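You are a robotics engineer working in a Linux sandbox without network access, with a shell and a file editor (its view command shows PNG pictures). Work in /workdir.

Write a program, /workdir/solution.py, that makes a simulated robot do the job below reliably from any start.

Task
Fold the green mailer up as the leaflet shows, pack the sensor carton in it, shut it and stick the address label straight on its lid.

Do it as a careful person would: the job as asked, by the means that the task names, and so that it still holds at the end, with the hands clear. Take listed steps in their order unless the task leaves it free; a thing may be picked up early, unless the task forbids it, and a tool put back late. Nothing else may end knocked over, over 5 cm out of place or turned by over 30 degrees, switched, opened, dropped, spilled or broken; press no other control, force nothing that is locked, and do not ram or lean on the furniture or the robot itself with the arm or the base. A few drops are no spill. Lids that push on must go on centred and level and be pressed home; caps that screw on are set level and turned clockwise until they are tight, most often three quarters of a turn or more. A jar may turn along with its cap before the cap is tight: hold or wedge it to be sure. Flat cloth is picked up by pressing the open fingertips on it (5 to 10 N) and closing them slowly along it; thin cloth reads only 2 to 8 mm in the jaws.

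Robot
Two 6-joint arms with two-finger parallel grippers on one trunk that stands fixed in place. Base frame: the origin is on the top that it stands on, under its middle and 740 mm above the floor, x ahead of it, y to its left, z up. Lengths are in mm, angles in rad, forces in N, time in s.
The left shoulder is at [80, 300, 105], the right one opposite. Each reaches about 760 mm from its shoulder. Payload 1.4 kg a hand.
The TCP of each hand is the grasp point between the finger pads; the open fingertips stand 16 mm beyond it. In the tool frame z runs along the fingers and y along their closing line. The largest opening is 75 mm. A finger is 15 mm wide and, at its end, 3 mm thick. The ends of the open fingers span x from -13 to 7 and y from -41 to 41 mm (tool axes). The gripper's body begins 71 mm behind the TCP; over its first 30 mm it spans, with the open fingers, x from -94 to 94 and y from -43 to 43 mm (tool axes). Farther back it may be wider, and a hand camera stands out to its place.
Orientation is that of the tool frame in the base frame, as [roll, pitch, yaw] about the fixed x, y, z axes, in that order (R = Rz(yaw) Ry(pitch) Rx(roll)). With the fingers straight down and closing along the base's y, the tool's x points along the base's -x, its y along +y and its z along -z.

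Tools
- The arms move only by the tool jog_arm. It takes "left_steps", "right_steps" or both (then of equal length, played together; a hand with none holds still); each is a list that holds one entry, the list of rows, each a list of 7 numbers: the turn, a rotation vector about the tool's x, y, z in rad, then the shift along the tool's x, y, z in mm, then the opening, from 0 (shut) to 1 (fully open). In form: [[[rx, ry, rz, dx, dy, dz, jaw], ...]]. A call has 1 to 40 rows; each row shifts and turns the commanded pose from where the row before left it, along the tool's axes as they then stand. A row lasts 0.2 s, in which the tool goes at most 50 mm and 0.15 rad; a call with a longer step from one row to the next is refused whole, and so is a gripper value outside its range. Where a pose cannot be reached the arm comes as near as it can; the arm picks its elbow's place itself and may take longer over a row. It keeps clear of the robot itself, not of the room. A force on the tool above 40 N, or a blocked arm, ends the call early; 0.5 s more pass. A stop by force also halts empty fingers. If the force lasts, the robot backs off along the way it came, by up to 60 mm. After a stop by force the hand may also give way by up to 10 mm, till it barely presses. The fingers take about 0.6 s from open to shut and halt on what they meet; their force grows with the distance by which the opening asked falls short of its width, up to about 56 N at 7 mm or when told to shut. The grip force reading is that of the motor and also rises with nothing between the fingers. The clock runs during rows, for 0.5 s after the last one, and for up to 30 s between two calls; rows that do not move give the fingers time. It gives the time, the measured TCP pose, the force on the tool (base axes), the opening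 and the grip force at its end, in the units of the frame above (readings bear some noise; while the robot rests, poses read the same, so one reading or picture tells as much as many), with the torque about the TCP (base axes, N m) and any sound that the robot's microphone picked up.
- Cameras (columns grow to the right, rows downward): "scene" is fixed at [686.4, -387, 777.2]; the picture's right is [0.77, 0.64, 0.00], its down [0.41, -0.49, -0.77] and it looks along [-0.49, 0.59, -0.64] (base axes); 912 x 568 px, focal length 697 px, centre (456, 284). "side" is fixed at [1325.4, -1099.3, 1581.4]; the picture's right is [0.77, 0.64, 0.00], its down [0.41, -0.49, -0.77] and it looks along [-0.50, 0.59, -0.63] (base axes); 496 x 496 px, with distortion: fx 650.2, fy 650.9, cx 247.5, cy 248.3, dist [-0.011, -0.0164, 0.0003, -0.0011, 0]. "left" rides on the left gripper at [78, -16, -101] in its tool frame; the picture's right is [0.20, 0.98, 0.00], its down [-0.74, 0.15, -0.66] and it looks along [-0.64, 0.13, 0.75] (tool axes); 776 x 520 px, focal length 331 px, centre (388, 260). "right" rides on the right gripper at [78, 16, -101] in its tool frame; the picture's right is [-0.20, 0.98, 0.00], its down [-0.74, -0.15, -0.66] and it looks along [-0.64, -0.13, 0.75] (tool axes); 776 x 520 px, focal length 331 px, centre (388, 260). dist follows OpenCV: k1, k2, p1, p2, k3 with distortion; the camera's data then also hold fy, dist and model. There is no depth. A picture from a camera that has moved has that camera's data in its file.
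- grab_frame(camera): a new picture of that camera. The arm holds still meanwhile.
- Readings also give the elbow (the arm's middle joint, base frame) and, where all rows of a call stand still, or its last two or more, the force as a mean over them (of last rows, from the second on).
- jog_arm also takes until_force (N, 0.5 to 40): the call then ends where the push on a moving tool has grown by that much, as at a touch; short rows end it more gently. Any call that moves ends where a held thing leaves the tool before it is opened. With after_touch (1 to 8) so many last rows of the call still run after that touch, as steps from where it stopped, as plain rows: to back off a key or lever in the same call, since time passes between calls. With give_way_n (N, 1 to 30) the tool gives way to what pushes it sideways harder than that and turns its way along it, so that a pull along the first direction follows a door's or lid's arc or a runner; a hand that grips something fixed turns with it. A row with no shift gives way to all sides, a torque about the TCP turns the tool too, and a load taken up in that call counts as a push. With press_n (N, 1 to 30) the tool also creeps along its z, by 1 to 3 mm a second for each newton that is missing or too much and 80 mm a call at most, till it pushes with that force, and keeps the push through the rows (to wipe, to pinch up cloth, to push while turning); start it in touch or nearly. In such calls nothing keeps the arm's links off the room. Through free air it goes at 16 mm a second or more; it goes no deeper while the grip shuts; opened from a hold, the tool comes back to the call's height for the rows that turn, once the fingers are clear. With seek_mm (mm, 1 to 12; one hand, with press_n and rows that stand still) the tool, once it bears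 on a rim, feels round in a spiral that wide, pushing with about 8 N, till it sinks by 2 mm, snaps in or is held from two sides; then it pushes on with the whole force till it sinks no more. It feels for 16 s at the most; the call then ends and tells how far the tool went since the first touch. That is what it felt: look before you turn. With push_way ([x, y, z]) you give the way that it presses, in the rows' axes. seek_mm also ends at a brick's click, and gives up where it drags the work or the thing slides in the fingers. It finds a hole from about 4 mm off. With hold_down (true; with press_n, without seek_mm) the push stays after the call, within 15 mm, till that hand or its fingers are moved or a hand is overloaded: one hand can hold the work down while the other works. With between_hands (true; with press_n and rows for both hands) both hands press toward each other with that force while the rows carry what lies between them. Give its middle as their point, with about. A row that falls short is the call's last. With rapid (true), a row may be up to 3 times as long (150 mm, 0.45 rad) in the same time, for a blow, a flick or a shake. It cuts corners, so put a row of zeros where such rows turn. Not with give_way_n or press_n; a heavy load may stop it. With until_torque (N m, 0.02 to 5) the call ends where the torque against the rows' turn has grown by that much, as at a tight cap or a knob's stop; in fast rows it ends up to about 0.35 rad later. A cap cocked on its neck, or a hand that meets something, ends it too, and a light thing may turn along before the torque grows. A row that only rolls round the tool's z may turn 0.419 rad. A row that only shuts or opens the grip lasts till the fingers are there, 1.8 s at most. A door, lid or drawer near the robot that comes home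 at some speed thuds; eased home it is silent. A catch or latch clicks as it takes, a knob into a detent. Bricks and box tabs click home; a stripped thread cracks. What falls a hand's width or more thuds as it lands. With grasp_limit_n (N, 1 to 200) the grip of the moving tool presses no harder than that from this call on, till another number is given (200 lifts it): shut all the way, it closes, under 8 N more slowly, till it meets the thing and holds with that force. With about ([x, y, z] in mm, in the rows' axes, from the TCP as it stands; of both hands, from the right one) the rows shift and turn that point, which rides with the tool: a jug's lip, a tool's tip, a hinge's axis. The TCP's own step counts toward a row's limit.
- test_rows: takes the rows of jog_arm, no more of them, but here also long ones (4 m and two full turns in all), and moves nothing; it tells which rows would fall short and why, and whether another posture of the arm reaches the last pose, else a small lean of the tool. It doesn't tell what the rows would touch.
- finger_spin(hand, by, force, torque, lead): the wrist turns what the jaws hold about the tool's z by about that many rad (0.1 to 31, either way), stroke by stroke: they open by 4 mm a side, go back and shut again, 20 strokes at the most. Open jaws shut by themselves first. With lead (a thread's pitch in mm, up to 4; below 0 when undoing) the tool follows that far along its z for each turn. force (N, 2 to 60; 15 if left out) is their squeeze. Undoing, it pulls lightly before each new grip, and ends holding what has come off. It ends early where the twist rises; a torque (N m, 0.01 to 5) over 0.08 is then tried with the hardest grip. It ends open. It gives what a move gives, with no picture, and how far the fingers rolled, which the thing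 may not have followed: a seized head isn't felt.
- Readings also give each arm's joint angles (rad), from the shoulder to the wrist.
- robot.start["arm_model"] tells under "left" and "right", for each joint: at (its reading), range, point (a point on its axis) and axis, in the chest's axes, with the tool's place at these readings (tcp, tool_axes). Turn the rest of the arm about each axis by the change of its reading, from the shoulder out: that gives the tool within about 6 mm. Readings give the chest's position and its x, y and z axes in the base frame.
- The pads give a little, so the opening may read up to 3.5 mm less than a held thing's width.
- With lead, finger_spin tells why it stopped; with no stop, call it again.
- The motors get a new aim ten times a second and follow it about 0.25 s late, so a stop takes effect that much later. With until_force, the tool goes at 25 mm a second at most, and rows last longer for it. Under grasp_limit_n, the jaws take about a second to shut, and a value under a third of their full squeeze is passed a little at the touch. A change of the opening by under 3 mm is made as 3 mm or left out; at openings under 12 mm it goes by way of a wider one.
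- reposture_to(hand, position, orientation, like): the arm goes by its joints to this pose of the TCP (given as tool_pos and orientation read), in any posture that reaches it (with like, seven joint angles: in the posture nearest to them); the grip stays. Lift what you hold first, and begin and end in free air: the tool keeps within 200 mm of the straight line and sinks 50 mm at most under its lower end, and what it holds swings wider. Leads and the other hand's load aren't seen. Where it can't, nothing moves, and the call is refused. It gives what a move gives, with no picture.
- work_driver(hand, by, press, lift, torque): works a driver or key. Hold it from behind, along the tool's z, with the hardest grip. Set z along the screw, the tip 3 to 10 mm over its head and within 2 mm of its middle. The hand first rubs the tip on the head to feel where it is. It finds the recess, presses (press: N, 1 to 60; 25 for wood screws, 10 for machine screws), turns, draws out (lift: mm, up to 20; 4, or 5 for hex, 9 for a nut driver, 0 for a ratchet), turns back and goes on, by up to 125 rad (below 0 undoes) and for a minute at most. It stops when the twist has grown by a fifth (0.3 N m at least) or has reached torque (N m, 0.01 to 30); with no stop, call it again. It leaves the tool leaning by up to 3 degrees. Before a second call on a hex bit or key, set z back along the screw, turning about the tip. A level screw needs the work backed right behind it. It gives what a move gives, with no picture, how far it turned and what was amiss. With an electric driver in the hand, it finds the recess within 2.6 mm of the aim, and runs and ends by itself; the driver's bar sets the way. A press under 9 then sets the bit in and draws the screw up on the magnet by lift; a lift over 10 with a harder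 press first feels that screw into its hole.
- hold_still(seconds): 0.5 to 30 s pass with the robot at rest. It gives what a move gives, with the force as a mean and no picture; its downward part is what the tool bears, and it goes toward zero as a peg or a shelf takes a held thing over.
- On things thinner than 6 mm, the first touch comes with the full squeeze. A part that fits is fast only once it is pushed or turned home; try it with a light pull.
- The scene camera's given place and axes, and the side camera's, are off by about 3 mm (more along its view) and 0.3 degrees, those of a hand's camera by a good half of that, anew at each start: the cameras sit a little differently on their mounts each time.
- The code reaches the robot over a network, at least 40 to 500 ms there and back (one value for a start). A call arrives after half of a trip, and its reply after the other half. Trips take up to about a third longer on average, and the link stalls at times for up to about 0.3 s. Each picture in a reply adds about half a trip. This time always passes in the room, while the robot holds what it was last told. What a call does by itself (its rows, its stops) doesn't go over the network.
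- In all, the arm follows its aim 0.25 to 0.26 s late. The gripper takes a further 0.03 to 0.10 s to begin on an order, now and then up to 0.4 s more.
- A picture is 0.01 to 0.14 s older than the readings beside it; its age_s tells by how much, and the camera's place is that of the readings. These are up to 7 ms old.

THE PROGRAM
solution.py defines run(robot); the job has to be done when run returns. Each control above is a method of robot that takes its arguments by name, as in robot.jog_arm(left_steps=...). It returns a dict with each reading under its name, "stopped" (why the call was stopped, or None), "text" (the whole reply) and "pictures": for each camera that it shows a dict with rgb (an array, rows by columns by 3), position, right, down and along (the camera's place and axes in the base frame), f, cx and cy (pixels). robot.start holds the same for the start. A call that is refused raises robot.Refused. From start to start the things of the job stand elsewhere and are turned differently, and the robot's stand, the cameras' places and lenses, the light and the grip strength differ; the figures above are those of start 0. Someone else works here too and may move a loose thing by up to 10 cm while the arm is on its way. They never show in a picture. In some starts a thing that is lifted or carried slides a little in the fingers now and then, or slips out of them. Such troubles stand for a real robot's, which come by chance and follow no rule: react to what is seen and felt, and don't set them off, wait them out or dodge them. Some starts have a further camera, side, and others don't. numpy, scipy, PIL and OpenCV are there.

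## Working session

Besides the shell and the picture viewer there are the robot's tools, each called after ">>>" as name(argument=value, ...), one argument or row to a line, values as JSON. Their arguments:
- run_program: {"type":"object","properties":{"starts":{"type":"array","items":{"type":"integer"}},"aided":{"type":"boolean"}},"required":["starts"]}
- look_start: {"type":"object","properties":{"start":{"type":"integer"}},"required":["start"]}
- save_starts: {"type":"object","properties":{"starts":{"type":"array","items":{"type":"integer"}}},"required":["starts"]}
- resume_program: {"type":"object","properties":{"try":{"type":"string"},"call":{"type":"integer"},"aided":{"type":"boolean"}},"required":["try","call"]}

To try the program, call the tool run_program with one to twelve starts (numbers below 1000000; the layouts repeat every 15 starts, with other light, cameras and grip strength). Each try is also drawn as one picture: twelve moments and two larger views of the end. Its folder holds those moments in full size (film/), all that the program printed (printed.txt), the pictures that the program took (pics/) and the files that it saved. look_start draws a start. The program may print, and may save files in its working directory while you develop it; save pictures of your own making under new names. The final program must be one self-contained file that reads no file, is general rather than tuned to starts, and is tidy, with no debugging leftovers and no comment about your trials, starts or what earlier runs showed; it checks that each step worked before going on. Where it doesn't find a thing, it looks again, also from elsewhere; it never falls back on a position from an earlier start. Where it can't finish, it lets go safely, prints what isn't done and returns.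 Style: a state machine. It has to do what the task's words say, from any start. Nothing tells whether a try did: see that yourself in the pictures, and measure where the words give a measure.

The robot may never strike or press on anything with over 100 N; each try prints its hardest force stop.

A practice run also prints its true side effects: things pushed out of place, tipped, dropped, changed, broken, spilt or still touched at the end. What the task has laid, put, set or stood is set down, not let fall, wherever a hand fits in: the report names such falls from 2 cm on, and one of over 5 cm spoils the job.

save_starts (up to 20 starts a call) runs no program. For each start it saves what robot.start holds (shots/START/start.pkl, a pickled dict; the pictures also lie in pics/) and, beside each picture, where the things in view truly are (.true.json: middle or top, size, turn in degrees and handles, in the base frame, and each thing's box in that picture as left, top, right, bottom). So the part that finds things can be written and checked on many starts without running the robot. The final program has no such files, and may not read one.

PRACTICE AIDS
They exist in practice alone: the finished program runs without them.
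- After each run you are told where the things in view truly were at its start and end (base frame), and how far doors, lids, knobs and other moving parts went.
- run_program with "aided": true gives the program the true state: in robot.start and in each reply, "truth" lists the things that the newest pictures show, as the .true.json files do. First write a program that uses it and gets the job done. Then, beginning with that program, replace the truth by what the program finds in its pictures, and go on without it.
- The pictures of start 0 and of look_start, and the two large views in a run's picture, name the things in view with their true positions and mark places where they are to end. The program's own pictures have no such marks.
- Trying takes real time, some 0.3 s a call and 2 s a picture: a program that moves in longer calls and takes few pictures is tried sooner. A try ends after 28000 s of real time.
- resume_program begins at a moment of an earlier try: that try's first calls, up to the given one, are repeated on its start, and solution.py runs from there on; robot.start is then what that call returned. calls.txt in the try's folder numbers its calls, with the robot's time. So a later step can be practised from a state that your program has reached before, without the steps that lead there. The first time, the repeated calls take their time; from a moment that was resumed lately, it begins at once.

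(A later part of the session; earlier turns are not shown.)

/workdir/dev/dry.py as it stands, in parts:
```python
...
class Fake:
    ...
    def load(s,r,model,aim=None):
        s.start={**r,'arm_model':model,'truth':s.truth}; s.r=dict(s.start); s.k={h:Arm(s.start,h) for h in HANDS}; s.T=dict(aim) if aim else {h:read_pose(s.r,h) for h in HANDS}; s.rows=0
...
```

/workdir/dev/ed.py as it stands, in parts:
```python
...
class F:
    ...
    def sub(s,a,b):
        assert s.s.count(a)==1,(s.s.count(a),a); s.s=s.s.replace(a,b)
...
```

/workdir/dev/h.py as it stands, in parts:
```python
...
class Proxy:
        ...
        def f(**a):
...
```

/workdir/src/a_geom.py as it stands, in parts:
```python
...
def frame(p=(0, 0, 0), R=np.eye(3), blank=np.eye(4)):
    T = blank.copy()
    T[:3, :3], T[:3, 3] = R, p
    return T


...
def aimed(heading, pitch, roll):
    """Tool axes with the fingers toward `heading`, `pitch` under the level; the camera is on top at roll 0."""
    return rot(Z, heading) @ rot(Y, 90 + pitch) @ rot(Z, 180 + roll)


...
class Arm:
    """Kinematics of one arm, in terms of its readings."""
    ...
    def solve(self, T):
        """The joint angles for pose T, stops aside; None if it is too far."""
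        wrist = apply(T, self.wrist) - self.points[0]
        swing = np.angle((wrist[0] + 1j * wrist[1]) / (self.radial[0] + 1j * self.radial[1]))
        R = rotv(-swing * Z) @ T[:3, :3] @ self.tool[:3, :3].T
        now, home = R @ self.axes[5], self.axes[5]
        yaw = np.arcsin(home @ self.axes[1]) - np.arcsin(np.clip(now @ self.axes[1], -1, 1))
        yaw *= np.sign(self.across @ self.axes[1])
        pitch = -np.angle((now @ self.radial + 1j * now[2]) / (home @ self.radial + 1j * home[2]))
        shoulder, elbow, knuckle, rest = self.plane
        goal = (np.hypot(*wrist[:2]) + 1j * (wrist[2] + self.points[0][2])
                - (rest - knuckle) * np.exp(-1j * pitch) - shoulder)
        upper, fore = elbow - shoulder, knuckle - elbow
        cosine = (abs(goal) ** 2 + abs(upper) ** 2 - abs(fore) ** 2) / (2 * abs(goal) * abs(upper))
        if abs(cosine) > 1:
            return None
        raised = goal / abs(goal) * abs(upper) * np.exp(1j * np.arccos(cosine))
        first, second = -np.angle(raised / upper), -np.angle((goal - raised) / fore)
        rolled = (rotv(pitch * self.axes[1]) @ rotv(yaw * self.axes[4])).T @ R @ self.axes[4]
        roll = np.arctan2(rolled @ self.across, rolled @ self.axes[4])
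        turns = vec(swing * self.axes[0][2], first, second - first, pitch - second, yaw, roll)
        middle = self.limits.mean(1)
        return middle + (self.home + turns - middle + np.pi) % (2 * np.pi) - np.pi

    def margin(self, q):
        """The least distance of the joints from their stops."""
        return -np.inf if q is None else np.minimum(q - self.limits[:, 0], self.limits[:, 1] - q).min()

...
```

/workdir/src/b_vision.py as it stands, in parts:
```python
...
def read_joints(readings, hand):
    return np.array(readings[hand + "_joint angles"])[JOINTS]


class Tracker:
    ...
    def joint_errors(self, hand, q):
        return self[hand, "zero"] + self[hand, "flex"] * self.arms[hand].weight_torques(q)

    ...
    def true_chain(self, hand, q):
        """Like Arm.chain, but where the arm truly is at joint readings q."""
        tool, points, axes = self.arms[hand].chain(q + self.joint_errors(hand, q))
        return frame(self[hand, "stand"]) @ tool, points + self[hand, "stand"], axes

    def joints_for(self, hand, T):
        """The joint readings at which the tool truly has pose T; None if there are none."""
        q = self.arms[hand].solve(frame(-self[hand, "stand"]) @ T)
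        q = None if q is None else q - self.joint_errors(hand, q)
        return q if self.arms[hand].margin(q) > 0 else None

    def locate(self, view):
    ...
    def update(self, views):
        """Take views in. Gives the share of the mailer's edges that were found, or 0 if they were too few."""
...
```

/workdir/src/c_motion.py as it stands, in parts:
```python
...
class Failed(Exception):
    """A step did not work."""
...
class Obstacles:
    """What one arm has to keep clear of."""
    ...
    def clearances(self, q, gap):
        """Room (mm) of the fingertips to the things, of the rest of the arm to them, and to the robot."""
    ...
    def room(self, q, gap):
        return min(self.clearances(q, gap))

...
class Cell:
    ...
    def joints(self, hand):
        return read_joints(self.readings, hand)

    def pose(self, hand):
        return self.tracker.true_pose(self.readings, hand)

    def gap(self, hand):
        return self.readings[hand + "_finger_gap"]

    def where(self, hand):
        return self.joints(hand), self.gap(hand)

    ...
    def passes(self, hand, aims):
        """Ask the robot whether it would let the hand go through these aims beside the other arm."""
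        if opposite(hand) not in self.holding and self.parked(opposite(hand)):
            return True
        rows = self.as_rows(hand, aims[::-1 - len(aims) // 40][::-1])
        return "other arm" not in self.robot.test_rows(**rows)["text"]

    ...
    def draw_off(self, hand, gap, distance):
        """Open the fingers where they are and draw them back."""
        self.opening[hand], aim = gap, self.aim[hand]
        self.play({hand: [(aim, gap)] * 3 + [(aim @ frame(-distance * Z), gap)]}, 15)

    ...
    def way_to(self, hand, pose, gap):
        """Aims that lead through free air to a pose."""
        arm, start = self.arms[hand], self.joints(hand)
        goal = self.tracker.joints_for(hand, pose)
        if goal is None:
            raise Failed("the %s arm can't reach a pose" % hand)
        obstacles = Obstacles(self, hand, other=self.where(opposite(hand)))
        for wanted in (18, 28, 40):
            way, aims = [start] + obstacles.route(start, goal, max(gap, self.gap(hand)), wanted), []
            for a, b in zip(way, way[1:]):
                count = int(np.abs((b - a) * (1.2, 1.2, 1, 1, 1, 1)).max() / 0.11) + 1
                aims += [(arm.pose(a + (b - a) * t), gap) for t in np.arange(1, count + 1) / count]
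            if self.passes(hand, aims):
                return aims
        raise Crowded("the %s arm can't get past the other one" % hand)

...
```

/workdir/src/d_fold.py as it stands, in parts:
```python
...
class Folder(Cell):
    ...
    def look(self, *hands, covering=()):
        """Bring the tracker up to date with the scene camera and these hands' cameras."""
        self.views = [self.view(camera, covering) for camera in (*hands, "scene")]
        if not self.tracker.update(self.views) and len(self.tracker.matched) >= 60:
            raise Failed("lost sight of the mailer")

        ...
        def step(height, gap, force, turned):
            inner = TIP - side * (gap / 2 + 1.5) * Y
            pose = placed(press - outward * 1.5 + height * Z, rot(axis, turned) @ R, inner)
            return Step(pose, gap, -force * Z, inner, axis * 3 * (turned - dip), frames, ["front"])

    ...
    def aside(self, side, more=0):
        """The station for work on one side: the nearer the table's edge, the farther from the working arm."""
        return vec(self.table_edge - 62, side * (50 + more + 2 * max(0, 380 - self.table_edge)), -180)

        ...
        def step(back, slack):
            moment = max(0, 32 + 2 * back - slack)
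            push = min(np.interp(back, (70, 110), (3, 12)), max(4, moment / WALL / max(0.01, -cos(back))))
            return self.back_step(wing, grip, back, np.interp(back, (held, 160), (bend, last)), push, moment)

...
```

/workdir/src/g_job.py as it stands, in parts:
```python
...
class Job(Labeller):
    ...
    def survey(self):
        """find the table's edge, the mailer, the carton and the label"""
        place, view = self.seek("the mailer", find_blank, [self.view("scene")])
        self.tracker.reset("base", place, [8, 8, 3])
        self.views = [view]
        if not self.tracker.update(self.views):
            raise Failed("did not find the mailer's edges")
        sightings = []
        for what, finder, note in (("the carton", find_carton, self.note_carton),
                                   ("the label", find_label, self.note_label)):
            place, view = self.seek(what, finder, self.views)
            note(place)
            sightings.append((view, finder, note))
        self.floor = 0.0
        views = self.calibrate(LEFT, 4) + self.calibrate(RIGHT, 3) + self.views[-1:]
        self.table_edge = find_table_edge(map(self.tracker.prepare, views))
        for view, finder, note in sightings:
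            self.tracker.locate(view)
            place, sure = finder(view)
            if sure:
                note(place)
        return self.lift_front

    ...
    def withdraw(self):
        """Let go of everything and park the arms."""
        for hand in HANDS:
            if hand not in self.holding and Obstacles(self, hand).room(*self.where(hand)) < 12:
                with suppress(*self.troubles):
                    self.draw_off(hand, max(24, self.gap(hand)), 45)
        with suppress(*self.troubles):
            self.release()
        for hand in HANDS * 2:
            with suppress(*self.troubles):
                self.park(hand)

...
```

```bash
cd /workdir; cat dev/ed.py dev/exp.py dev/dj.py dev/tr.sh dev/sm.sh dev/dds.sh dev/stub.py; cat src/f_label.py
```

```text
"""edit helpers"""
class F:
    def __init__(s,n): s.n='/workdir/src/'+n; s.s=open(s.n).read()
    def __enter__(s): return s
    def __exit__(s,t,*a):
        if t is None: open(s.n,'w').write(s.s)
    def sub(s,a,b):
        assert s.s.count(a)==1,(s.s.count(a),a); s.s=s.s.replace(a,b)
    def all(s,a,b):
        assert a in s.s,a; s.s=s.s.replace(a,b)
    def cut(s,a,b,new=''):
        i=s.s.index(a); j=s.s.index(b,i+1) if b else len(s.s); s.s=s.s[:i]+new+s.s[j:]
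from dj import *
def run(robot): auto(robot)
from h import *
import d_fold,e_pack,f_label,g_job,traceback,copy,builtins
from g_job import *
class Prox(Proxy):
    def __getattr__(s,n):
        f=Proxy.__getattr__(s,n)
        def g(**a):
            r=f(**a)
            if n=='grab_frame': s.log[-1]['pic']={k:v for k,v in s.log[-1]['pic'].items() if k!='rgb'}
            return r
        return g
def rel(p,name):
    t=p.truth.get(name)
    if not t: return ''
    b=p.base(); return f"{name.split()[1]} {apply(inv(level(b)),t['centre'])} yaw {(t['yaw']-b[2]+180)%360-180:.0f} tilt {t['tilt']} z {t.get('foot_top_z')}"
class Dev:
    resume=None; stop=None
    def trace(s,tag,h=None,d=None):
        if d is not None: tag+=' '+''.join(str(d).replace('np.float64','').replace('array','').replace('np.','').replace('.,',',').split())[:70]
        if h: T=inv(s.tracker.base())@s.pose(h); print(f"  {tag} {h[0]} {apply(T,TIP)} F{vec(*s.readings[h+'_contact_force']).round()} gap {s.gap(h):.1f}/{s.readings[h+'_gripper_force']:.0f}",end=' ')
        else: print(' ',tag,end=' ')
        if s.robot.dry or not s.robot.truth: print()
        elif tag in('rolled','shut','light','down') and s.holding and h!=next(iter(s.holding)) and 'front' not in s.tracker.fixed:
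            A=s.robot.angles(); k=1 if h==RIGHT else -1
            print(*[f'{n}={A[m]:.1f}' for n,m in (('o',('outer',k)),('t',('top',k)),('i',('inner',k)),('BA','back'))],'c%d'%s.robot.calls)
        else: s.robot.ang()
    def trace_state(s,state):
        p=s.robot; name=state.__name__
        if s.resume: return
        print(f"== {name} call {p.calls} t {s.readings['t']:.0f} cpu {time.process_time():.0f}",*([rel(p,'sensor carton')] if name in('pack_carton','fold_flaps','clear_hands') and p.truth else []),*([rel(p,'address label')] if name in('press_label','check_label','clear_hands') and p.truth else []),flush=True)
        if not p.dry:
            d={k:v for k,v in s.__dict__.items() if k not in('robot','readings','arms','views','cks','stop','resume','troubles')}
            s.cks[p.calls]=pickle.dumps(dict(d=d,state=name,model=p.start['arm_model'],truth=p.truth,r={k:v for k,v in s.readings.items() if k!='pictures'}))
        if name==s.stop: raise Stop()
    def survey(s):
        """find the table's edge, the mailer, the carton and the label"""
        if s.resume: name,s.resume=s.resume,None; return getattr(s,name)
        r=super().survey(); T=s.robot.truth
        if T and not s.robot.dry: print('  edge',s.table_edge,'carton err',s.carton[:2]-T['sensor carton']['centre'][:2],'label err',s.label[:2,3]-T['address label']['centre'][:2] if 'address label' in T else '?')
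        return r
    def seek(s,what,finder,views):
        k=len(s.robot.log); place,v=super().seek(what,finder,views); t=s.robot.truth.get({'the mailer':'','the carton':'sensor carton','the label':'address label'}[what])
        print('  found',what,v.camera,'pics',k,len(s.robot.log),place,'true',t and (t['centre'],t['yaw'])); return place,v
    def look(s,*hands,**kw):
        p=s.robot; k=len(p.log); before=pickle.dumps((s.tracker.x,s.tracker.P,s.tracker.fixed,{**s.things},{**s.riders},kw)); t0=time.process_time()
        try: super().look(*hands,**kw)
        finally:
            p.log[k]['before']=before; p.log[k]['n']=len(hands)+1; m=s.tracker.matched; out=''
            if p.truth:
                e={n:s.tracker.angle(n)-a for n,a in p.angles().items() if not(n in s.tracker.fixed and n[0] in('top','inner'))}; d=s.tracker['base']-p.base(); d[2]=(d[2]+180)%360-180
                out=' '.join([f'err {d}',*[f'{ab(n)}{x:+.0f}' for n,x in e.items() if abs(x)>2.5],*[f'[{ab(n)}={s.tracker.angle(n):.0f}]' for n in CREASES if n not in e and n not in s.tracker.fixed and abs(s.tracker.angle(n))>2.5]])+(' BAD' if np.abs(d).max()>7 or max(map(abs,e.values()),default=0)>9 else '')
            else: out=f"{s.tracker['base']} "+' '.join(f'{ab(n)}={s.tracker.angle(n):.0f}' for n in CREASES if n not in s.tracker.fixed and abs(s.tracker.angle(n))>2.5)
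            print('   look',k,''.join(c[0] for c in hands),f'{m[:,1].sum()}/{len(m)} {time.process_time()-t0:.0f}s',out,flush=True)
    def choose(s,what,steps_of,options):
        try: return super().choose(what,steps_of,options)
        except Failed:
            import prim; prim.explain(s,steps_of,options); raise
class Stop(Exception): pass
class J(Dev,Job): pass
def checkpoints(run): return {k:pickle.loads(v) for k,v in pickle.load(open(glob.glob(f'/workdir/runs/{run}*/cks.pkl')[0],'rb')).items()}
def restore(robot,run,call,cls):
    k=checkpoints(run)[call]
    if getattr(robot,'dry',0) is True: robot.load(k['r'],k['model'],k['d']['aim'])
    p=Prox(robot,k['model'],call); p.truth={**k['truth'],**({} if p.dry else p.truth)}; p.start={**k['r'],**p.start}; p.r=p.start
    c=cls(p); c.__dict__.update(k['d']); c.tracker.arms=c.arms; c.resume=k['state']; return c
def main(robot,resume=None,stop=None,cls=J,go=None):
    c=restore(robot,*resume,cls) if resume else cls(Prox(robot)); c.cks={}; c.stop=stop; out=sys.stdout
    if not c.robot.dry: sys.stdout=open('trace.txt','w',buffering=1)
    try: go(c) if go else c.work()
    except Stop: pass
    except Exception: traceback.print_exc(file=sys.stdout)
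    finally:
        sys.stdout=out; c.robot.save()
        if not c.robot.dry: pickle.dump(c.cks,open('cks.pkl','wb')); print(*[l for l in open('trace.txt') if l.startswith(('Done','Not done','Trying','Traceback'))][-4:])
def auto(robot,*runs,**kw):
    """fresh run, or resume from the checkpoint of one of these runs that matches robot.start"""
    st=robot.start
    if st['t']<1: return main(robot,**kw)
    def d(k): return abs(k['r']['t']-st['t'])/200+sum(np.abs(np.array(k['r'][h+'_joint angles'])-st[h+'_joint angles']).sum() for h in HANDS)
    e,run,call=min((d(k),run,call) for run in runs for call,k in checkpoints(run).items())
    print('resumes',run,call,round(e,3)); main(robot,resume=(run,call),**kw)
#!/bin/bash
# tr.sh 056_1 [from call] [lines] [drop pattern]
f=/workdir/runs/${1/_/_start}/trace.txt
awk -v c=${2:-0} '/^== /{if($4>=c)on=1} on' $f | sed -e 's/np.float64//g' -e 's/\([0-9]\)\.[0-9]\{4,\}/\1/g' -e 's/  */ /g' -e 's/\[ /[/g' -e 's/\([0-9]\)\.\([] ]\)/\1\2/g' -e 's/ t [0-9]* cpu [0-9]*//' -e 's/\([0-9]\)\.[0-9]/\1/g' -e 's/-0\([] ]\)/0\1/g' -e 's/ 0 c[0-9]*$//' | grep -Pv "^ look \d+ \w* ?\d+/\d+ \ds err \[[-0-9 ]*\]( \[\S*\])*$|${4:-^ around|^ take|^ gripped}" | cut -c1-170 | head -${3:-60}
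#!/bin/bash
# summary of a batch
for d in $(ls -d /workdir/runs/$1_start*); do echo "${d##*start} $(grep '^==' $d/trace.txt | tail -1 | sed 's/  */ /g' | cut -c4-125)"; grep -E '^(Trying|Not|Traceback)' $d/trace.txt | cut -c1-130 | uniq -c | sed 's/  */ /g'; done
#!/bin/bash
# compact dry runs
for n in "$@"; do echo $n; done | xargs -P2 -I{} sh -c 'python3 dd.py {} > /tmp/dd_{}.txt 2>&1'
for n in "$@"; do python3 - $n <<'P'
import sys,re
o=[]
for l in open(f'/tmp/dd_{sys.argv[1]}.txt'):
    m=re.match(r'\s+room (\S+) (\w+) \w+ (\w+)',l)
    if m: o.append(f'{m[2][:4]}{m[3][:1].upper()}{m[1]}')
    elif l.startswith(('Trying','Not','Done','robot','Trace','  DRY')) or 'Error' in l: o.append('<'+l.strip()[-60:]+'>')
print(sys.argv[1],*o[:48])
P
done
import sys; sys.path.insert(0,'/workdir/dev')
import exp
def run(robot): exp.run(robot)
from e_pack import *


# ---------------------------------------------------------------- the label

JUTS = 27   # mm of the label that are clear of the feeder
PINCH = 14  # mm from its end at which the fingertips take it
SAG = 6     # degrees by which it hangs from them
ON_LID = frame((1, 20, 60))
LABEL_ON_LID = apply(ON_LID, cuboid((-50, 50), (-36, 36), (0, 4)))
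PIN = (-12, 6)  # the spot of the label that is pressed first
SPOTS = list(product((20, 39, 0, -20, -39), (0, -21, 21)))


class Labeller(Packer):
    """Ways to take the label from its feeder and to stick it on the lid."""

    def note_label(self, place):
        self.label = level(place, place[3])
        self.things["feeder"] = apply(self.label, block(*FEEDER))

    def pinching_label(self, label, lean, free, bend, rise, gap=0.0, back=0.0):
        """`free` mm of the label, up to the fingertips, rise from its plane; the fingers slope by `bend`."""
        along = vec(-cos(lean), sin(lean), 0)
        R = rot(Y, -bend) @ np.array([cross(Z, along), Z, along]).T
        point = (LABEL[0] / 2 - PINCH - free) * X + free * vec(cos(rise), 0, sin(rise))
        return Step(label @ placed(point, R, TIP - Y * gap / 2 + back * Z), gap, touch=["lid"])

    def peeling_steps(self, lean, bend):
        """The lower finger bends the jutting end up, so that the hand can come from above."""
        slope = vec(cos(bend), 0, sin(bend))

        def under(rise, gap, slack=0.0, back=0.0):
            step = self.pinching_label(self.label, lean, 0, bend, 0, gap, back)
            end = (JUTS - 3) * vec(cos(rise) - 1, 0, sin(rise)) + PINCH * (X - slope) + slack * cross(Y, slope)
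            step.pose = frame(self.label[:3, :3] @ end) @ step.pose
            return step

        return [under(0, 58, 9, 50), under(0, 58, 9), under(0, 48), under(bend / 3, 30), under(0.7 * bend, 16),
                under(0.7 * bend, 0),
                *(self.pinching_label(self.label, lean, free, bend, bend) for free in (40, 80, 130))]

    def laying_steps(self, lean, amiss=np.zeros(3), bend=40):
        """The free end goes down first. `amiss` is how far the label sits from where the hand means it to be."""
        goal = self.tracker.base() @ ON_LID @ inv(level(amiss))
        steps = [self.pinching_label(frame(height * Z) @ goal, lean, free, bend, rise) for height, free, rise
                 in ((80, 80, bend), (22, 80, bend), (0, 80, bend), (0, 78, 0.7 * bend), (0, 70, 0.45 * bend),
                     (0, 42, 0.42 * bend))]
        return steps + [self.pinching_label(goal, lean, 42, bend, 0.42 * bend, 14, back) for back in (0, 45, 100)]

    def peel(self):
        options = [(-abs(lean - 30) / 5 - abs(bend - 60) / 5, LEFT, (lean, bend))
                   for lean, bend in product((20, 30, 40), (50, 60, 70))]
        _, (lean, bend) = self.choose(
            "take the label", lambda lean, bend: self.peeling_steps(lean, bend) + self.laying_steps(lean), options)
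        steps = self.peeling_steps(lean, bend)
        self.travel(LEFT, steps[0].pose, steps[0].gap)
        self.trim(LEFT, steps[0])
        view = self.view(LEFT)
        self.tracker.hide_robot(view)
        place, sure = find_label(view)
        self.trace("before", LEFT, (place, sure, self.label[:3, 3]))
        if sure and np.linalg.norm(place[:2] - self.label[:2, 3]) > 15:
            self.note_label(place)
            raise Failed("the label is not where it was")
        self.move(LEFT, steps[1:2], 10)
        self.trim(LEFT, steps[1])
        self.trace("under", LEFT, (lean, bend))
        self.move(LEFT, steps[2:5], 4)
        self.move(LEFT, steps[5:6], 4, grasp_limit_n=30)
        self.move(LEFT, steps[6:], 8)
        self.trace("peeled", LEFT)
        self.lean = lean

    def dab(self, aim, spot, height, push=0.0):
        goal = self.tracker.base() @ ON_LID
        point = apply(goal, (*spot, height + 3 * cos(aim[1])))
        return Step(placed(point, goal[:3, :3] @ aimed(*aim), TIP), 0, -push * Z, touch=["lid", "label"])

    def dabs(self, aim, spot, push):
        return [self.dab(aim, spot, *load) for load in ((9, 0), (-2, 2), (-2, 2), (0, push), (0, push), (0, 2), (9, 0))]

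    def held_label(self):
        held = self.pose(LEFT) @ inv(self.pinching_label(np.eye(4), self.lean, 0, 0, 0).pose)
        return held @ turn_about((LABEL[0] / 2 - PINCH) * X, Y, -SAG)

    def offer_label(self):
        """Hold the label over its place. Gives the shift and turn by which the right hand sees it miss that;
        None if it isn't held."""
        steps = self.laying_steps(self.lean)
        self.park(RIGHT)
        self.travel(LEFT, steps[0].pose)
        self.move(LEFT, steps[1:2])
        self.trim(LEFT, steps[1])
        held = self.held_label()
        self.things["label"] = apply(held, block((-57, -40, -6), (47, 40, 6)))
        poses = self.viewpoints(RIGHT, held[:3, 3], (180, 270), 42, 14, 68)
        for pose, *_ in sorted(poses, key=lambda entry: entry[2] @ (held[:3, 2] + 1.5 * Z))[:8:2]:
            with suppress(Crowded):
                self.travel(RIGHT, pose)
                self.look(RIGHT)
                goal, held, view = self.tracker.base() @ ON_LID, self.held_label(), self.views[0]
                self.tracker.hide_robot(view)
                amiss, sure = fit_label(view, lambda numbers: goal @ level(numbers) @ inv(goal) @ held, 70)
                self.trace("label", LEFT, (amiss, sure))
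                if sure:
                    return amiss
        return None

    def label_on_lid(self):
        """The shift and turn of the label from its place on the lid; None if it isn't seen there."""
        self.riders["label"] = LABEL_ON_LID
        for _ in range(3):
            for view in self.view_from_above(apply(self.tracker.base(), ON_LID[:3, 3]), (190, 250)):
                self.tracker.update([view])
                self.tracker.hide_robot(view)
                amiss, sure = fit_label(view, lambda numbers: self.tracker.base() @ ON_LID @ level(numbers), LABEL[0])
                self.trace("on lid", None, (amiss, sure))
                if sure:
                    return amiss
        return None

    def lay(self, amiss):
        """The left hand rolls the label onto the lid; the right one pins it there while the left lets go,
        and then presses it on."""
        steps = self.laying_steps(self.lean, amiss)

        def pinning(*aim):
            places = [((-30, 30), 70, 1), (PIN, 0, 5), *((spot, 0, -1) for spot in SPOTS[4:6] + SPOTS[-2:])]
            return [paired({RIGHT: self.dab(aim, spot, height), LEFT: steps[index]})[RIGHT]
                    for spot, height, index in places]

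        options = [(-abs(heading + 60) / 10, RIGHT, (heading, pitch, roll))
                   for heading, pitch, roll in product((-45, -60, -75), (50, 60), (-135, -115, -155))]
        _, aim = self.choose("pin the label", pinning, options)
        self.trace("pin", None, aim)
        self.travel(RIGHT, pinning(*aim)[0].pose)
        del self.things["label"]
        self.move(LEFT, steps[1:2], 6)
        self.trim(LEFT, steps[1])
        self.move(LEFT, steps[2:6], 4)
        self.trace("laid", LEFT)
        self.move(RIGHT, [self.dab(aim, PIN, 30)])
        self.trim(RIGHT, self.dab(aim, PIN, 30))
        self.move(RIGHT, self.dabs(aim, PIN, 10)[:4], 8)
        self.move(LEFT, steps[6:7] * 3 + steps[7:8], 4)
        self.move(LEFT, steps[8:], 30)
        self.trace("let go", LEFT)
        self.riders["label"] = LABEL_ON_LID
        self.move(RIGHT, self.dabs(aim, PIN, 10)[-2:], 8)
        self.press_spots(RIGHT, aim)

    def press_spots(self, hand, aim):
        for spot in SPOTS:
            if not self.move(hand, self.dabs(aim, spot, 7), 12):
                raise Failed("the hand was stopped on the label")
        self.move(hand, [self.dab(aim, SPOTS[-1], 60)])
        self.trace("rubbed", hand)
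        self.expect(shift=3)

    def rub_down(self):
        options = [(pitch / 5, hand, (180 + WINGS[hand][1] * heading, pitch, WINGS[hand][1] * roll))
                   for hand, heading, pitch, roll in product(HANDS, (0, 30), (85, 70), (180, 135, -135))]
        hand, aim = self.approach("press the label on", lambda *aim: [
            self.dab(aim, (0, 0), 45), *(self.dab(aim, spot, 0) for spot in SPOTS[::4])], options)
        self.trim(hand, self.dab(aim, (0, 0), 45))
        self.press_spots(hand, aim)
```

```bash
cd /workdir; sed -n 364,400p src/b_vision.py; grep -n "solve(\|joints_for\|planned_joints\|is None" src/*.py dev/dry.py dev/prim.py dev/h.py; cat dev/h.py | head -70
```

```text
    def prepare(self, view, things=()):
        """Place a new view, and mask the robot and other convex things in it."""
        self.reset((view.camera, "jitter"), 0, [0.5, 0.5, 0.5, 0.002, 0.002, 0.002] if view.camera in HANDS
                   else [0.3, 0.3, 0.3, 0.0003, 0.0003, 0.0003])
        self.locate(view)
        self.hide_robot(view, things)
        return view

    def update(self, views):
        """Take views in. Gives the share of the mailer's edges that were found, or 0 if they were too few."""
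        for name in set(CREASES) - self.fixed:
            self.loosen(name, 2.5 if abs(self.angle(name)) > 5 else 0.5)
        prior, random, scanned = self.x.copy(), np.random.default_rng(0), {"base", *self.fixed}
        best = self.settle(views, prior)
        for attempt in range(7):
            self.x, (owners, found) = best[1].copy(), best[3].T
            wanting = dict(zip(PANELS, np.bincount(owners, 0.55 - found, len(PANELS))))
            worst = max(wanting, key=lambda name: wanting[name] * (name not in scanned))
            if attempt < 2 and (attempt == 0 or (found - 0.8).sum() < 0):
                self.x = best[1].copy() if attempt else prior.copy()
                self.search(views, prior)
            elif worst not in scanned and wanting[worst] > 2.5 and (found - 0.5).sum() > 0:
                self.scan(views, worst)
                scanned.add(worst)
            elif (found - 0.7).sum() < 0:
                self.x += np.linalg.cholesky(self.P) @ random.standard_normal(len(prior))
            else:
                continue
            best = max(best, self.settle(views, prior), key=lambda result: result[0])
        _, self.x, information, self.matched = best
        share = self.matched[:, 1].mean() if self.matched[:, 1].sum() >= 20 else 0.0
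        if share > 0.6:
            P = np.linalg.inv(information)
            self.P = (P + P.T) / 2
        else:
            self.x, share = prior, 0.0
src/a_geom.py:150:    def solve(self, T):
src/a_geom.py:176:        return -np.inf if q is None else np.minimum(q - self.limits[:, 0], self.limits[:, 1] - q).min()
src/b_vision.py:194:        q = self.arms[hand].solve(read_pose(readings, hand))
src/b_vision.py:195:        q = read_joints(readings, hand) if q is None else q
src/b_vision.py:206:    def joints_for(self, hand, T):
src/b_vision.py:208:        q = self.arms[hand].solve(frame(-self[hand, "stand"]) @ T)
src/b_vision.py:209:        q = None if q is None else q - self.joint_errors(hand, q)
src/b_vision.py:302:            self.x = self.x + np.linalg.solve(information, pull)
src/b_vision.py:353:                 - drift @ np.linalg.solve(self.P[np.ix_(others, others)], drift) / 2)
src/c_motion.py:41:        frames = cell.tracker.frames() if frames is None else frames
src/c_motion.py:105:            ends = [self.arm.solve(frame(shift) @ pose) for shift in shifts]
src/c_motion.py:161:        self.parking = {hand: self.arms[hand].solve(PARKING[hand]) for hand in HANDS}
src/c_motion.py:179:    def planned_joints(self, hand, step):
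src/c_motion.py:180:        q = self.arms[hand].solve(step.pose)
src/c_motion.py:181:        return None if q is None else q - self.tracker[hand, "zero"]
src/c_motion.py:188:            q = self.planned_joints(hand, step)
src/c_motion.py:194:            other = step.beside and (self.planned_joints(opposite(hand), step.beside), step.beside.gap)
src/c_motion.py:218:            q = self.tracker.joints_for(hand, frame(self.correction[hand]) @ step.pose)
src/c_motion.py:219:            if q is None:
src/c_motion.py:302:        q = arm.solve(self.aim[hand])
src/c_motion.py:329:        goal = self.tracker.joints_for(hand, pose)
src/c_motion.py:330:        if goal is None:
src/d_fold.py:33:        return frames_at(*(self.tracker["base"] if place is None else place),
src/d_fold.py:65:                q = self.arms[hand].solve(pose)
src/e_pack.py:150:        tilt = max(0, slope - folds["tuck"] / 2 - 92) if tilt is None else tilt
src/g_job.py:165:        return self.take_label if self.label_on_lid() is None else self.press_label
src/g_job.py:175:        if amiss is None or (np.abs(amiss) > (12, 25, 10)).any():
dev/dry.py:19:                s.T[h]=s.T[h]@frame(r[3:6],rotv(r[:3])); q1=s.k[h].solve(s.T[h]); m=s.k[h].margin(q1); q=q if q1 is None else q1; s.r[h+'_finger_gap']=max(2.4,75*r[6])
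dev/prim.py:17:    r=c.robot.robot.r; c.aim[h]=step.pose; c.robot.robot.T[h]=step.pose; r[h+'_joint angles']=np.insert(c.planned_joints(h,step),2,0); r[h+'_tool_pos']=step.pose[:3,3]; r[h+'_orientation']=Rotation.from_matrix(step.pose[:3,:3]).as_euler('xyz'); r[h+'_finger_gap']=3; c.readings=r
dev/prim.py:48:    q=c.planned_joints(hand,step)
dev/prim.py:49:    if q is None: return -99,'far'
dev/prim.py:51:    tool,pts,ax=c.tracker.true_chain(hand,q); fr=step.frames or c.tracker.frames(); o=opposite(hand); oth=step.beside and (c.planned_joints(o,step.beside),step.beside.gap)
dev/prim.py:52:    if oth and oth[0] is None: return -99,'o.far'
dev/prim.py:72:        if h is None:
"""development harness: logging proxy, checkpoints, truth"""
import sys,os,pickle,glob,json,time
sys.path.insert(0,'/workdir/src')
from c_motion import *
np.set_printoptions(precision=1,suppress=True,linewidth=200)
TN={'front wall':'front','back wall':'back','lid':'lid','tuck flap':'tuck'}
for s_,w in ((1,'right'),(-1,'left')):
    TN.update({w+' front ear':('front ear',s_),w+' back ear':('back ear',s_),w+' outer wall':('outer',s_),w+' wall top':('top',s_),w+' inner wall':('inner',s_),w+' lid wing':('wing',s_)})
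def ab(n): return n[:2].upper() if isinstance(n,str) else ''.join(w[0] for w in n[0].split())+'+-'[n[1]<0]
class Proxy:
    def __init__(s,robot,model=None,calls=0):
        s.robot=robot; s.start=dict(robot.start); s.calls=calls; s.log=[]; s.truth={}; s.Refused=getattr(robot,'Refused',Exception); s.r=s.start; s.dry=getattr(robot,'dry',False) is True; s.tag=''
        if model: s.start['arm_model']=model
        s.note(s.start)
    def note(s,r):
        for t in r.get('truth') or []: s.truth[t['name'].replace('green mailer','').strip()]=t
    def __getattr__(s,n):
        def f(**a):
            t0=time.time(); rows=len((a.get('left_steps') or a.get('right_steps') or [[]])[0])
            try: r=getattr(s.robot,n)(**a)
            finally:
                if not s.dry: open('times.txt','a').write(f"{s.calls+1} {n} rows {rows} t {s.r['t']:.1f} real {time.time()-t0:.1f}\n")
            s.calls+=1; s.note(r)
            if n=='grab_frame': s.log.append(dict(tag=s.tag,cam=a['camera'],pic=r['pictures'][a['camera']],r={k:v for k,v in s.r.items() if k not in('pictures','text')},truth=list(s.truth.values()),call=s.calls))
            elif n!='test_rows':
                s.r=r; x=[l for l in r['text'].split('\n') if l and not l.startswith(('t:','left_','right_','chest','left joints','right joints','stops so far'))]
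                if x or r['stopped']: print('  TEXT',s.calls,r['stopped'],[l[:160] for l in x if l!=r['stopped']])
            return r
        return f
    def save(s):
        if not s.dry: pickle.dump(s.log,open('log.pkl','wb'))
    def angles(s): return {TN[n]:t['now'] for n,t in s.truth.items() if n in TN}
    def base(s): t=s.truth['']; return vec(t['centre'][0],t['centre'][1],(t['yaw']-90+180)%360-180)
    def done(s,n):
        A=s.angles(); ok=lambda k:A.get(('outer',k),0)>88 and A.get(('top',k),0)+A.get(('inner',k),0)>176
        return (ok(1) and ok(-1)) if n in('front','back') else not isinstance(n,str) and n[0]!='wing' and ok(n[1])
    def ang(s,*tag):
        print(*tag,' '.join(f"{ab(n)}={a:.0f}" for n,a in s.angles().items() if abs(a)>1.5 and not s.done(n)),'|',s.base(),s.truth['']['tilt'],'c%d'%s.calls,flush=True)
def adopt(c):
    """put the truth into the tracker"""
    p=c.robot; t=c.tracker
    if p.dry and getattr(c,'adopted',0): return
    c.adopted=1; b=p.base(); d=b-t['base']; d[2]=(d[2]+180)%360-180
    if abs(d[2])>90: b[2]+=180; d[2]=(d[2]+360)%360-180
    if np.abs(d).max()>1.5: t.reset('base',b,[1,1,.6])
    for n,a in p.angles().items(): t.reset(n,a,1 if abs(a)>1 else .2)
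def see(c,*cams,tag=''):
    c.robot.tag=tag
    for cam in cams:
        v=c.view(cam)
        if not c.robot.dry: m=sum(c.tracker.update(v,3).values()); c.robot.log[-1]['tracker']=(c.tracker.x.copy(),c.tracker.P.copy()); print('  see',cam[0],m,end='')
    print()
def checkpoint(c,name):
    p=c.robot
    if p.dry: return
    d={k:v for k,v in c.__dict__.items() if k not in('robot','readings','arms','tracker')}
    pickle.dump(dict(d=d,x=c.tracker.x,P=c.tracker.P,calls=p.calls,model=p.start['arm_model'],truth=p.truth,r={k:v for k,v in c.readings.items() if k!='pictures'}),open(f'ck_{name}.pkl','wb')); print('CHECKPOINT',name,p.calls)
def begin(robot,ck=None,start=None,calls=0,cls=None):
    cls=cls or Cell
    if ck:
        k=pickle.load(open(glob.glob('/workdir/runs/%s*/ck_%s.pkl'%ck)[0],'rb'))
        if getattr(robot,'dry',0) is True: robot.load(k['r'],k['model'],k['d']['aim'])
        p=Proxy(robot,k['model'],k['calls']); p.truth={**k['truth'],**({} if p.dry else p.truth)}; p.start={**k['r'],**p.start}; p.r=p.start
        c=cls(p); c.__dict__.update(k['d']); c.tracker.x,c.tracker.P=k['x'],k['P']; return c,p
    p=Proxy(robot,pickle.load(open(f'/workdir/shots/{start%15}/start.pkl','rb'))['arm_model'] if start is not None else None,calls); return cls(p),p
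def show(c,h,tag='',pt=TIP):
    T=inv(c.tracker.base())@c.pose(h); print(' ',tag,h[0],apply(T,pt),'z',T[:3,2].round(2).tolist(),'F',vec(*c.readings[h+'_contact_force']),'gap',c.gap(h),'grip',c.readings[h+'_gripper_force'])
```

```bash
cd /workdir; ls runs | tail -30; cat runs/067_start208/printed.txt | head -20; cat runs/067_start210/printed.txt | head; cat runs/067_start203/printed.txt | head; cat runs/067_start204/printed.txt | head; cat dev/prim.py | head -40
```

```text
061_start110
061_start99
062_start110
063_start110
064_start120
064_start121
064_start122
064_start123
064_start124
064_start125
064_start126
064_start127
064_start128
064_start131
064_start133
064_start134
065_start123
066_start123
067_start200
067_start201
067_start202
067_start203
067_start204
067_start205
067_start206
067_start207
067_start208
067_start209
067_start210
067_start211
Trying again to roll the side walls over and click them home: the tabs of a side did not go home.
Trying again to roll the side walls over and click them home: the tabs of a side did not go home.
Trying again to roll the side walls over and click them home: the tabs of a side did not go home.
Trying again to roll the side walls over and click them home: lost sight of the mailer.
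Not done: could not roll the side walls over and click them home, nor do what comes after that.
Trying again to stick the label on the lid: lost sight of the mailer.
Trying again to stick the label on the lid: lost sight of the mailer.
Trying again to stick the label on the lid: found no room to pin the label.
Trying again to stick the label on the lid: the left arm can't reach a pose.
Not done: could not stick the label on the lid, nor do what comes after that.
Trying again to turn the mailer's front toward the robot: the right arm can't reach a pose.
Trying again to turn the mailer's front toward the robot: the right arm can't reach a pose.
Trying again to turn the mailer's front toward the robot: the right arm can't reach a pose.
Trying again to turn the mailer's front toward the robot: the right arm can't reach a pose.
Not done: could not turn the mailer's front toward the robot, nor do what comes after that.
Trying again to turn the mailer's front toward the robot: the right arm did not get through.
Trying again to pack the carton: the carton is not where it was.
Done.
"""offline feasibility: a cell with a made-up state"""
from dj import *
from d_fold import *
import dry,io,contextlib
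def cell(edge,place,folds,start=8,cls=J):
    c,p=begin(dry.fake(f's{start}'),cls=cls); c.truth_things(); c.table_edge=edge; t=c.tracker
    for h in HANDS: t.reset((h,'flex'),0,1e-6)
    t.reset('base',place,1)
    for n,a in folds.items(): t.reset(n,a,1)
    for h in HANDS:
        c.aim[h]=PARKING[h]; r=p.robot.r; p.robot.T[h]=PARKING[h]; r[h+'_joint angles']=np.insert(c.parking[h],2,0); r[h+'_tool_pos']=PARKING[h][:3,3]; r[h+'_orientation']=Rotation.from_matrix(PARKING[h][:3,:3]).as_euler('xyz')
    c.readings=p.robot.r
    return c
class Stop(Exception): pass
def fmt(d): return str(d).replace('np.float64','').replace(' ','')
def setq(c,h,step):
    r=c.robot.robot.r; c.aim[h]=step.pose; c.robot.robot.T[h]=step.pose; r[h+'_joint angles']=np.insert(c.planned_joints(h,step),2,0); r[h+'_tool_pos']=step.pose[:3,3]; r[h+'_orientation']=Rotation.from_matrix(step.pose[:3,:3]).as_euler('xyz'); r[h+'_finger_gap']=3; c.readings=r
class Probe(J):
    out=''; detail=False
    def approach(s,what,steps_of,options):
        r=s.ranked(steps_of,options,1)
        hold=what.startswith(('take','hold','brace'))
        if s.detail and not(hold and r): explain(s,steps_of,options)
        s.out+=' '.join(f'{s.rate(h,steps_of(*d),-99):.0f} {h[0]} {fmt(d)[:s.width]}' for _,h,d in r) or '--'
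        if hold and r:
            _,h,d=r[0]; st=list(steps_of(*d))[-1]; setq(s,h,st); s.holding[h]=lambda:0; s.out+=' || '
            if what.startswith('take'): B=st.frames['base']; s.tracker['base'][:]=(*B[:2,3],np.degrees(np.arctan2(B[1,0],B[0,0]))); s.tracker.reset('front',89,1); raise Held()
            if what.startswith('brace'): raise Held()
            return h,d
        raise Stop()
    def move(s,*a,**k): pass
    def trace(s,*a): pass
    def take(s,*a):
        try: J.take(s,*a)
        except Held: pass
    def brace(s,*a):
        try: super().brace(*a)
        except Held: pass
class Held(Exception): pass
def probe(edge,place,folds,f,start=8,detail=False,width=50):
```

```bash
cd /workdir/dev; export OMP_NUM_THREADS=1; cat > /tmp/e1.py <<'E'
from ed import F
with F('a_geom.py') as f:
    f.sub('"""The joint angles for pose T, stops aside; None if it is too far."""','"""The joint angles for pose T, stops aside; toward a pose that is too far the arm is stretched."""')
    f.sub('''        if abs(cosine) > 1:
            return None
        raised = goal / abs(goal) * abs(upper) * np.exp(1j * np.arccos(cosine))''','''        raised = goal / abs(goal) * abs(upper) * np.exp(1j * np.arccos(np.clip(cosine, -1, 1)))''')
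    f.sub('return -np.inf if q is None else np.minimum','return np.minimum')
with F('b_vision.py') as f:
    f.sub('''        q = read_joints(readings, hand) if q is None else q
''','')
    f.sub('''        """The joint readings at which the tool truly has pose T; None if there are none."""
        q = self.arms[hand].solve(frame(-self[hand, "stand"]) @ T)
        q = None if q is None else q - self.joint_errors(hand, q)
        return q if self.arms[hand].margin(q) > 0 else None
''','''        """The joint readings at which the tool truly has pose T, stops aside."""
        q = self.arms[hand].solve(frame(-self[hand, "stand"]) @ T)
        return q - self.joint_errors(hand, q)
''')
with F('c_motion.py') as f:
    f.sub('''        q = self.arms[hand].solve(step.pose)
        return None if q is None else q - self.tracker[hand, "zero"]
''','''        return self.arms[hand].solve(frame(-self.tracker[hand, "stand"]) @ step.pose) - self.tracker[hand, "zero"]

    def reach(self, hand, pose):
        """The joint readings that bring the tool to a pose, or near enough."""
        q = np.clip(self.tracker.joints_for(hand, pose), *self.arms[hand].limits.T)
        if np.abs((self.tracker.true_chain(hand, q)[0] - pose)[:3] * (100, 100, 100, 1)).max() > 15:
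            raise Failed("the %s arm can't reach a pose" % hand)
        return q
''')
    f.sub('''            q = self.tracker.joints_for(hand, frame(self.correction[hand]) @ step.pose)
            if q is None:
                raise Failed("the %s arm can't reach a pose" % hand)
''','''            q = self.reach(hand, frame(self.correction[hand]) @ step.pose)
''')
    f.sub('''        arm, start = self.arms[hand], self.joints(hand)
        goal = self.tracker.joints_for(hand, pose)
        if goal is None:
            raise Failed("the %s arm can't reach a pose" % hand)
''','''        arm, start, goal = self.arms[hand], self.joints(hand), self.reach(hand, pose)
''')
E
PYTHONPATH=. python3 /tmp/e1.py; cat > /tmp/t.py <<'E'
import sys; sys.path.insert(0,'/workdir/src')
from c_motion import *
import pickle
st=pickle.load(open('/workdir/shots/3/start.pkl','rb'))
a=Arm(st,'right'); print(a.limits)
for x in range(500,900,20):
    T=frame((x,-300,100),aimed(0,45,0)); q=a.solve(T); print(x,q.round(2),(a.pose(q)-T)[:3,3].round(1))
E
python3 /tmp/t.py; cat dry.py
```

```text
[[-2.58309  3.01942]
 [-0.9      2.05949]
 [ 0.35     2.8    ]
 [-1.53589  1.53589]
 [ 0.03491  3.10669]
 [-2.05949  2.05949]]
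500 [-0.    0.01  2.34  0.    1.57  3.14] [ 0. -0. -0.]
520 [-0.    0.08  2.26  0.01  1.57  3.14] [ 0. -0. -0.]
540 [-0.    0.16  2.18  0.02  1.57  3.14] [ 0. -0. -0.]
560 [-0.    0.23  2.1   0.03  1.57  3.14] [ 0. -0. -0.]
580 [-0.    0.29  2.01  0.05  1.57  3.14] [ 0. -0. -0.]
600 [-0.    0.36  1.91  0.08  1.57  3.14] [ 0. -0. -0.]
620 [-0.    0.43  1.82  0.11  1.57  3.14] [ 0. -0. -0.]
640 [-0.    0.5   1.71  0.15  1.57  3.14] [ 0. -0. -0.]
660 [-0.    0.57  1.6   0.19  1.57  3.14] [ 0. -0. -0.]
680 [-0.    0.65  1.48  0.23  1.57  3.14] [ 0. -0. -0.]
700 [-0.    0.72  1.34  0.29  1.57  3.14] [ 0. -0. -0.]
720 [-0.    0.81  1.19  0.35  1.57  3.14] [ 0. -0. -0.]
740 [-0.    0.91  1.02  0.43  1.57  3.14] [ 0. -0. -0.]
760 [-0.    1.03  0.79  0.54  1.57  3.14] [ 0. -0. -0.]
780 [-0.    1.31  0.24  0.81  1.57  3.14] [-0.3 -0.  -0.1]
800 [-0.    1.32  0.24  0.8   1.57  3.14] [-19.   -0.   -4.9]
820 [-0.    1.33  0.24  0.79  1.57  3.14] [-37.9  -0.   -9.4]
840 [-0.    1.34  0.24  0.78  1.57  3.14] [-56.8  -0.  -13.6]
860 [-0.    1.34  0.24  0.77  1.57  3.14] [-75.9  -0.  -17.5]
880 [-0.    1.35  0.24  0.76  1.57  3.14] [-95.1   0.  -21.2]
"""python3 dry.py [run prefix|sN] : runs exp.run on a kinematic stand-in"""
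from h import *
import mont,io,contextlib
class Fake:
    dry=True
    def __init__(s,st,r={},truth=None):
        s.st=st; s.truth=truth; s.load({**st,**r},st['arm_model'])
    def load(s,r,model,aim=None):
        s.start={**r,'arm_model':model,'truth':s.truth}; s.r=dict(s.start); s.k={h:Arm(s.start,h) for h in HANDS}; s.T=dict(aim) if aim else {h:read_pose(s.r,h) for h in HANDS}; s.rows=0
    def test_rows(s,**a): return {'text':''}
    def reposture_to(s,hand,position,orientation,like): s.T[hand]=frame(position,Rotation.from_euler('xyz',orientation).as_matrix()); return dict(s.r,text='',stopped=None)
    def hold_still(s,**a): return dict(s.r,text='',stopped=None)
    def jog_arm(s,**a):
        s.r=dict(s.r,text='',stopped=None,truth=None); s.rows+=3+max(len(v[0]) for k,v in a.items() if 'steps' in k)
        for h in HANDS:
            q=read_joints(s.r,h)
            for r in a.get(h+'_steps',[[]])[0]:
                assert np.linalg.norm(r[:3])<.15 and np.linalg.norm(r[3:6])<50
                s.T[h]=s.T[h]@frame(r[3:6],rotv(r[:3])); q1=s.k[h].solve(s.T[h]); m=s.k[h].margin(q1); q=q if q1 is None else q1; s.r[h+'_finger_gap']=max(2.4,75*r[6])
                if m<-.03: print('  DRY short',h,q.round(2).tolist())
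            s.r[h+'_tool_pos']=s.T[h][:3,3]; s.r[h+'_orientation']=Rotation.from_matrix(s.T[h][:3,:3]).as_euler('xyz'); s.r[h+'_joint angles']=np.insert(q,2,0)
        return s.r
    def grab_frame(s,camera): return {'pictures':{camera:s.st['pictures'][camera]}}
def fake(a):
    if a.startswith('s'):
        n=int(a[1:]); r={}; truth=json.load(open(glob.glob(f'/workdir/shots/{n}/pics/*scene*.true.json')[0]))
    else: l=mont.load(a)[-1]; r,truth=l['r'],l['truth']; n=int(glob.glob(f'/workdir/runs/{a}*')[0].split('start')[1])%15
    return Fake(pickle.load(open(f'/workdir/shots/{n}/start.pkl','rb')),r,truth['things'] if isinstance(truth,dict) else truth)
if __name__=='__main__':
    import exp
    f=fake(sys.argv[1] if len(sys.argv)>1 else 's8'); t0=time.time(); exp.run(f); print('dry ok, robot s',f.rows*.2,'cpu',round(time.time()-t0,1))
```

```bash
cd /workdir/dev; export OMP_NUM_THREADS=1; cat > /tmp/e1.py <<'E'
from ed import F
with F('a_geom.py') as f:
    f.sub('np.clip(cosine, -1, 1)','np.clip(cosine, -1, 0.997)')
    f.sub('''        """The least distance of the joints from their stops."""
        return np.minimum(q - self.limits[:, 0], self.limits[:, 1] - q).min()''','''        """The least distance of the joints from their stops, and of the elbow from being stretched."""
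        return min(*(q - self.limits[:, 0]), *(self.limits[:, 1] - q), q[2] - 0.5)''')
with F('c_motion.py') as f:
    f.sub('''        """Aims that lead through free air to a pose."""''','''        """Aims that lead through free air to a pose. The fingers keep their opening till they are well away."""''')
    f.sub('''            if self.passes(hand, aims):
                return aims
''','''            near = [np.linalg.norm((pose - self.aim[hand])[:3, 3]) < 80 for pose, _ in aims[:-1]] + [False]
            aims = [(pose, self.opening[hand]) for pose, _ in aims[:near.index(False)]] + aims[near.index(False):]
            if self.passes(hand, aims):
                return aims
''')
with F('d_fold.py') as f:
    f.sub('''        if not self.tracker.update(self.views) and len(self.tracker.matched) >= 60:''','''        if not self.tracker.update(self.views):''')
with F('g_job.py') as f:
    f.sub('''            if hand not in self.holding and Obstacles(self, hand).room(*self.where(hand)) < 12:
                with suppress(*self.troubles):
                    self.draw_off(hand, max(24, self.gap(hand)), 45)
''','''            if hand not in self.holding and min(Obstacles(self, hand).clearances(*self.where(hand))[:2]) < 25:
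                with suppress(*self.troubles):
                    self.draw_off(hand, max(24, self.gap(hand) + 6) if self.gap(hand) > 1 else 0, 60)
''')
E
PYTHONPATH=. python3 /tmp/e1.py; python3 /tmp/t.py | tail -8; grep -n "gap" ../runs/064_start120/trace.txt | grep -E "peeled|label|laid|pins|swept|rubbed" | cut -c1-140
```

```text
740 [-0.    0.91  1.02  0.43  1.57  3.14] [ 0. -0. -0.]
760 [-0.    1.03  0.79  0.54  1.57  3.14] [ 0. -0. -0.]
780 [-0.    1.23  0.4   0.73  1.57  3.14] [-1.9 -0.  -0.3]
800 [-0.    1.24  0.39  0.72  1.57  3.14] [-20.8  -0.   -3.7]
820 [-0.    1.25  0.39  0.72  1.57  3.14] [-39.9  -0.   -7. ]
840 [-0.    1.26  0.38  0.71  1.57  3.14] [-59.   -0.  -10.1]
860 [-0.    1.27  0.38  0.71  1.57  3.14] [-78.2   0.  -13.1]
880 [-0.    1.27  0.38  0.71  1.57  3.14] [-97.5   0.  -15.9]
47:  pins l [ 32.3 -29.9   2.3] F[ 0.  1. 25.] gap 0.6/0 FR=82 | [ 325.   82. -180.] 0 c93
84:  swept r [-38.8  44.5  29.1] F[-1. -2.  0.] gap 0.0/43 FR=89 BA=74 be-=-13 be+=155 w+=-2 | [ 342.   53. -180.] 0 c167
90:  swept r [39.2 48.6 18.1] F[ 2. -0.  1.] gap 0.0/43 FR=89 fe+=158 BA=74 be-=-13 be+=84 w+=-2 | [ 342.   53. -180.] 0 c179
102:  swept l [-40.2 -49.2  28.4] F[-1.  3.  0.] gap 0.6/0 FR=88 fe+=82 BA=74 be-=154 be+=84 w+=-2 | [ 344.  -48. -179.] 0 c204
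108:  swept l [ 39.8 -49.2  18.6] F[1. 2. 0.] gap 0.6/0 FR=88 fe-=162 fe+=82 BA=74 be-=85 be+=84 w+=-2 | [ 344.  -48. -179.] 0 c216
235:  peeled l [ 242.3 -590.5  205. ] F[-1. -0. -0.] gap 0.4/32 w+=89 LI=91 w-=89 TU=88 | [ 341.  -33. -179.] 0 c433
238:  label (([3.8,6.,-2.5]),True_) l [ 16.5  19.5 133.4] F[-0. -0. -0.] gap 0.4/31 w+=89 LI=91 w-=89 TU=88 | [ 341.  -33. -179.] 0 c440
239:  laid l [25.9 17.  74.6] F[ 0. -0.  0.] gap 0.4/31 w+=89 LI=91 w-=89 TU=88 | [ 341.  -33. -179.] 0 c445
247:  press the label on (150,70,-180) l [  4.9  21.9 105.3] F[-1.  3. -2.] gap 0.0/43 w+=89 LI=91 w-=89 TU=88 | [ 340.  -33. -179.] 0 c467
248:  rubbed l [ -2.1  17.2 124.1] F[-0.  1. -0.] gap 0.0/43 w+=89 LI=91 w-=89 TU=88 | [ 340.  -33. -179.] 0 c475
```

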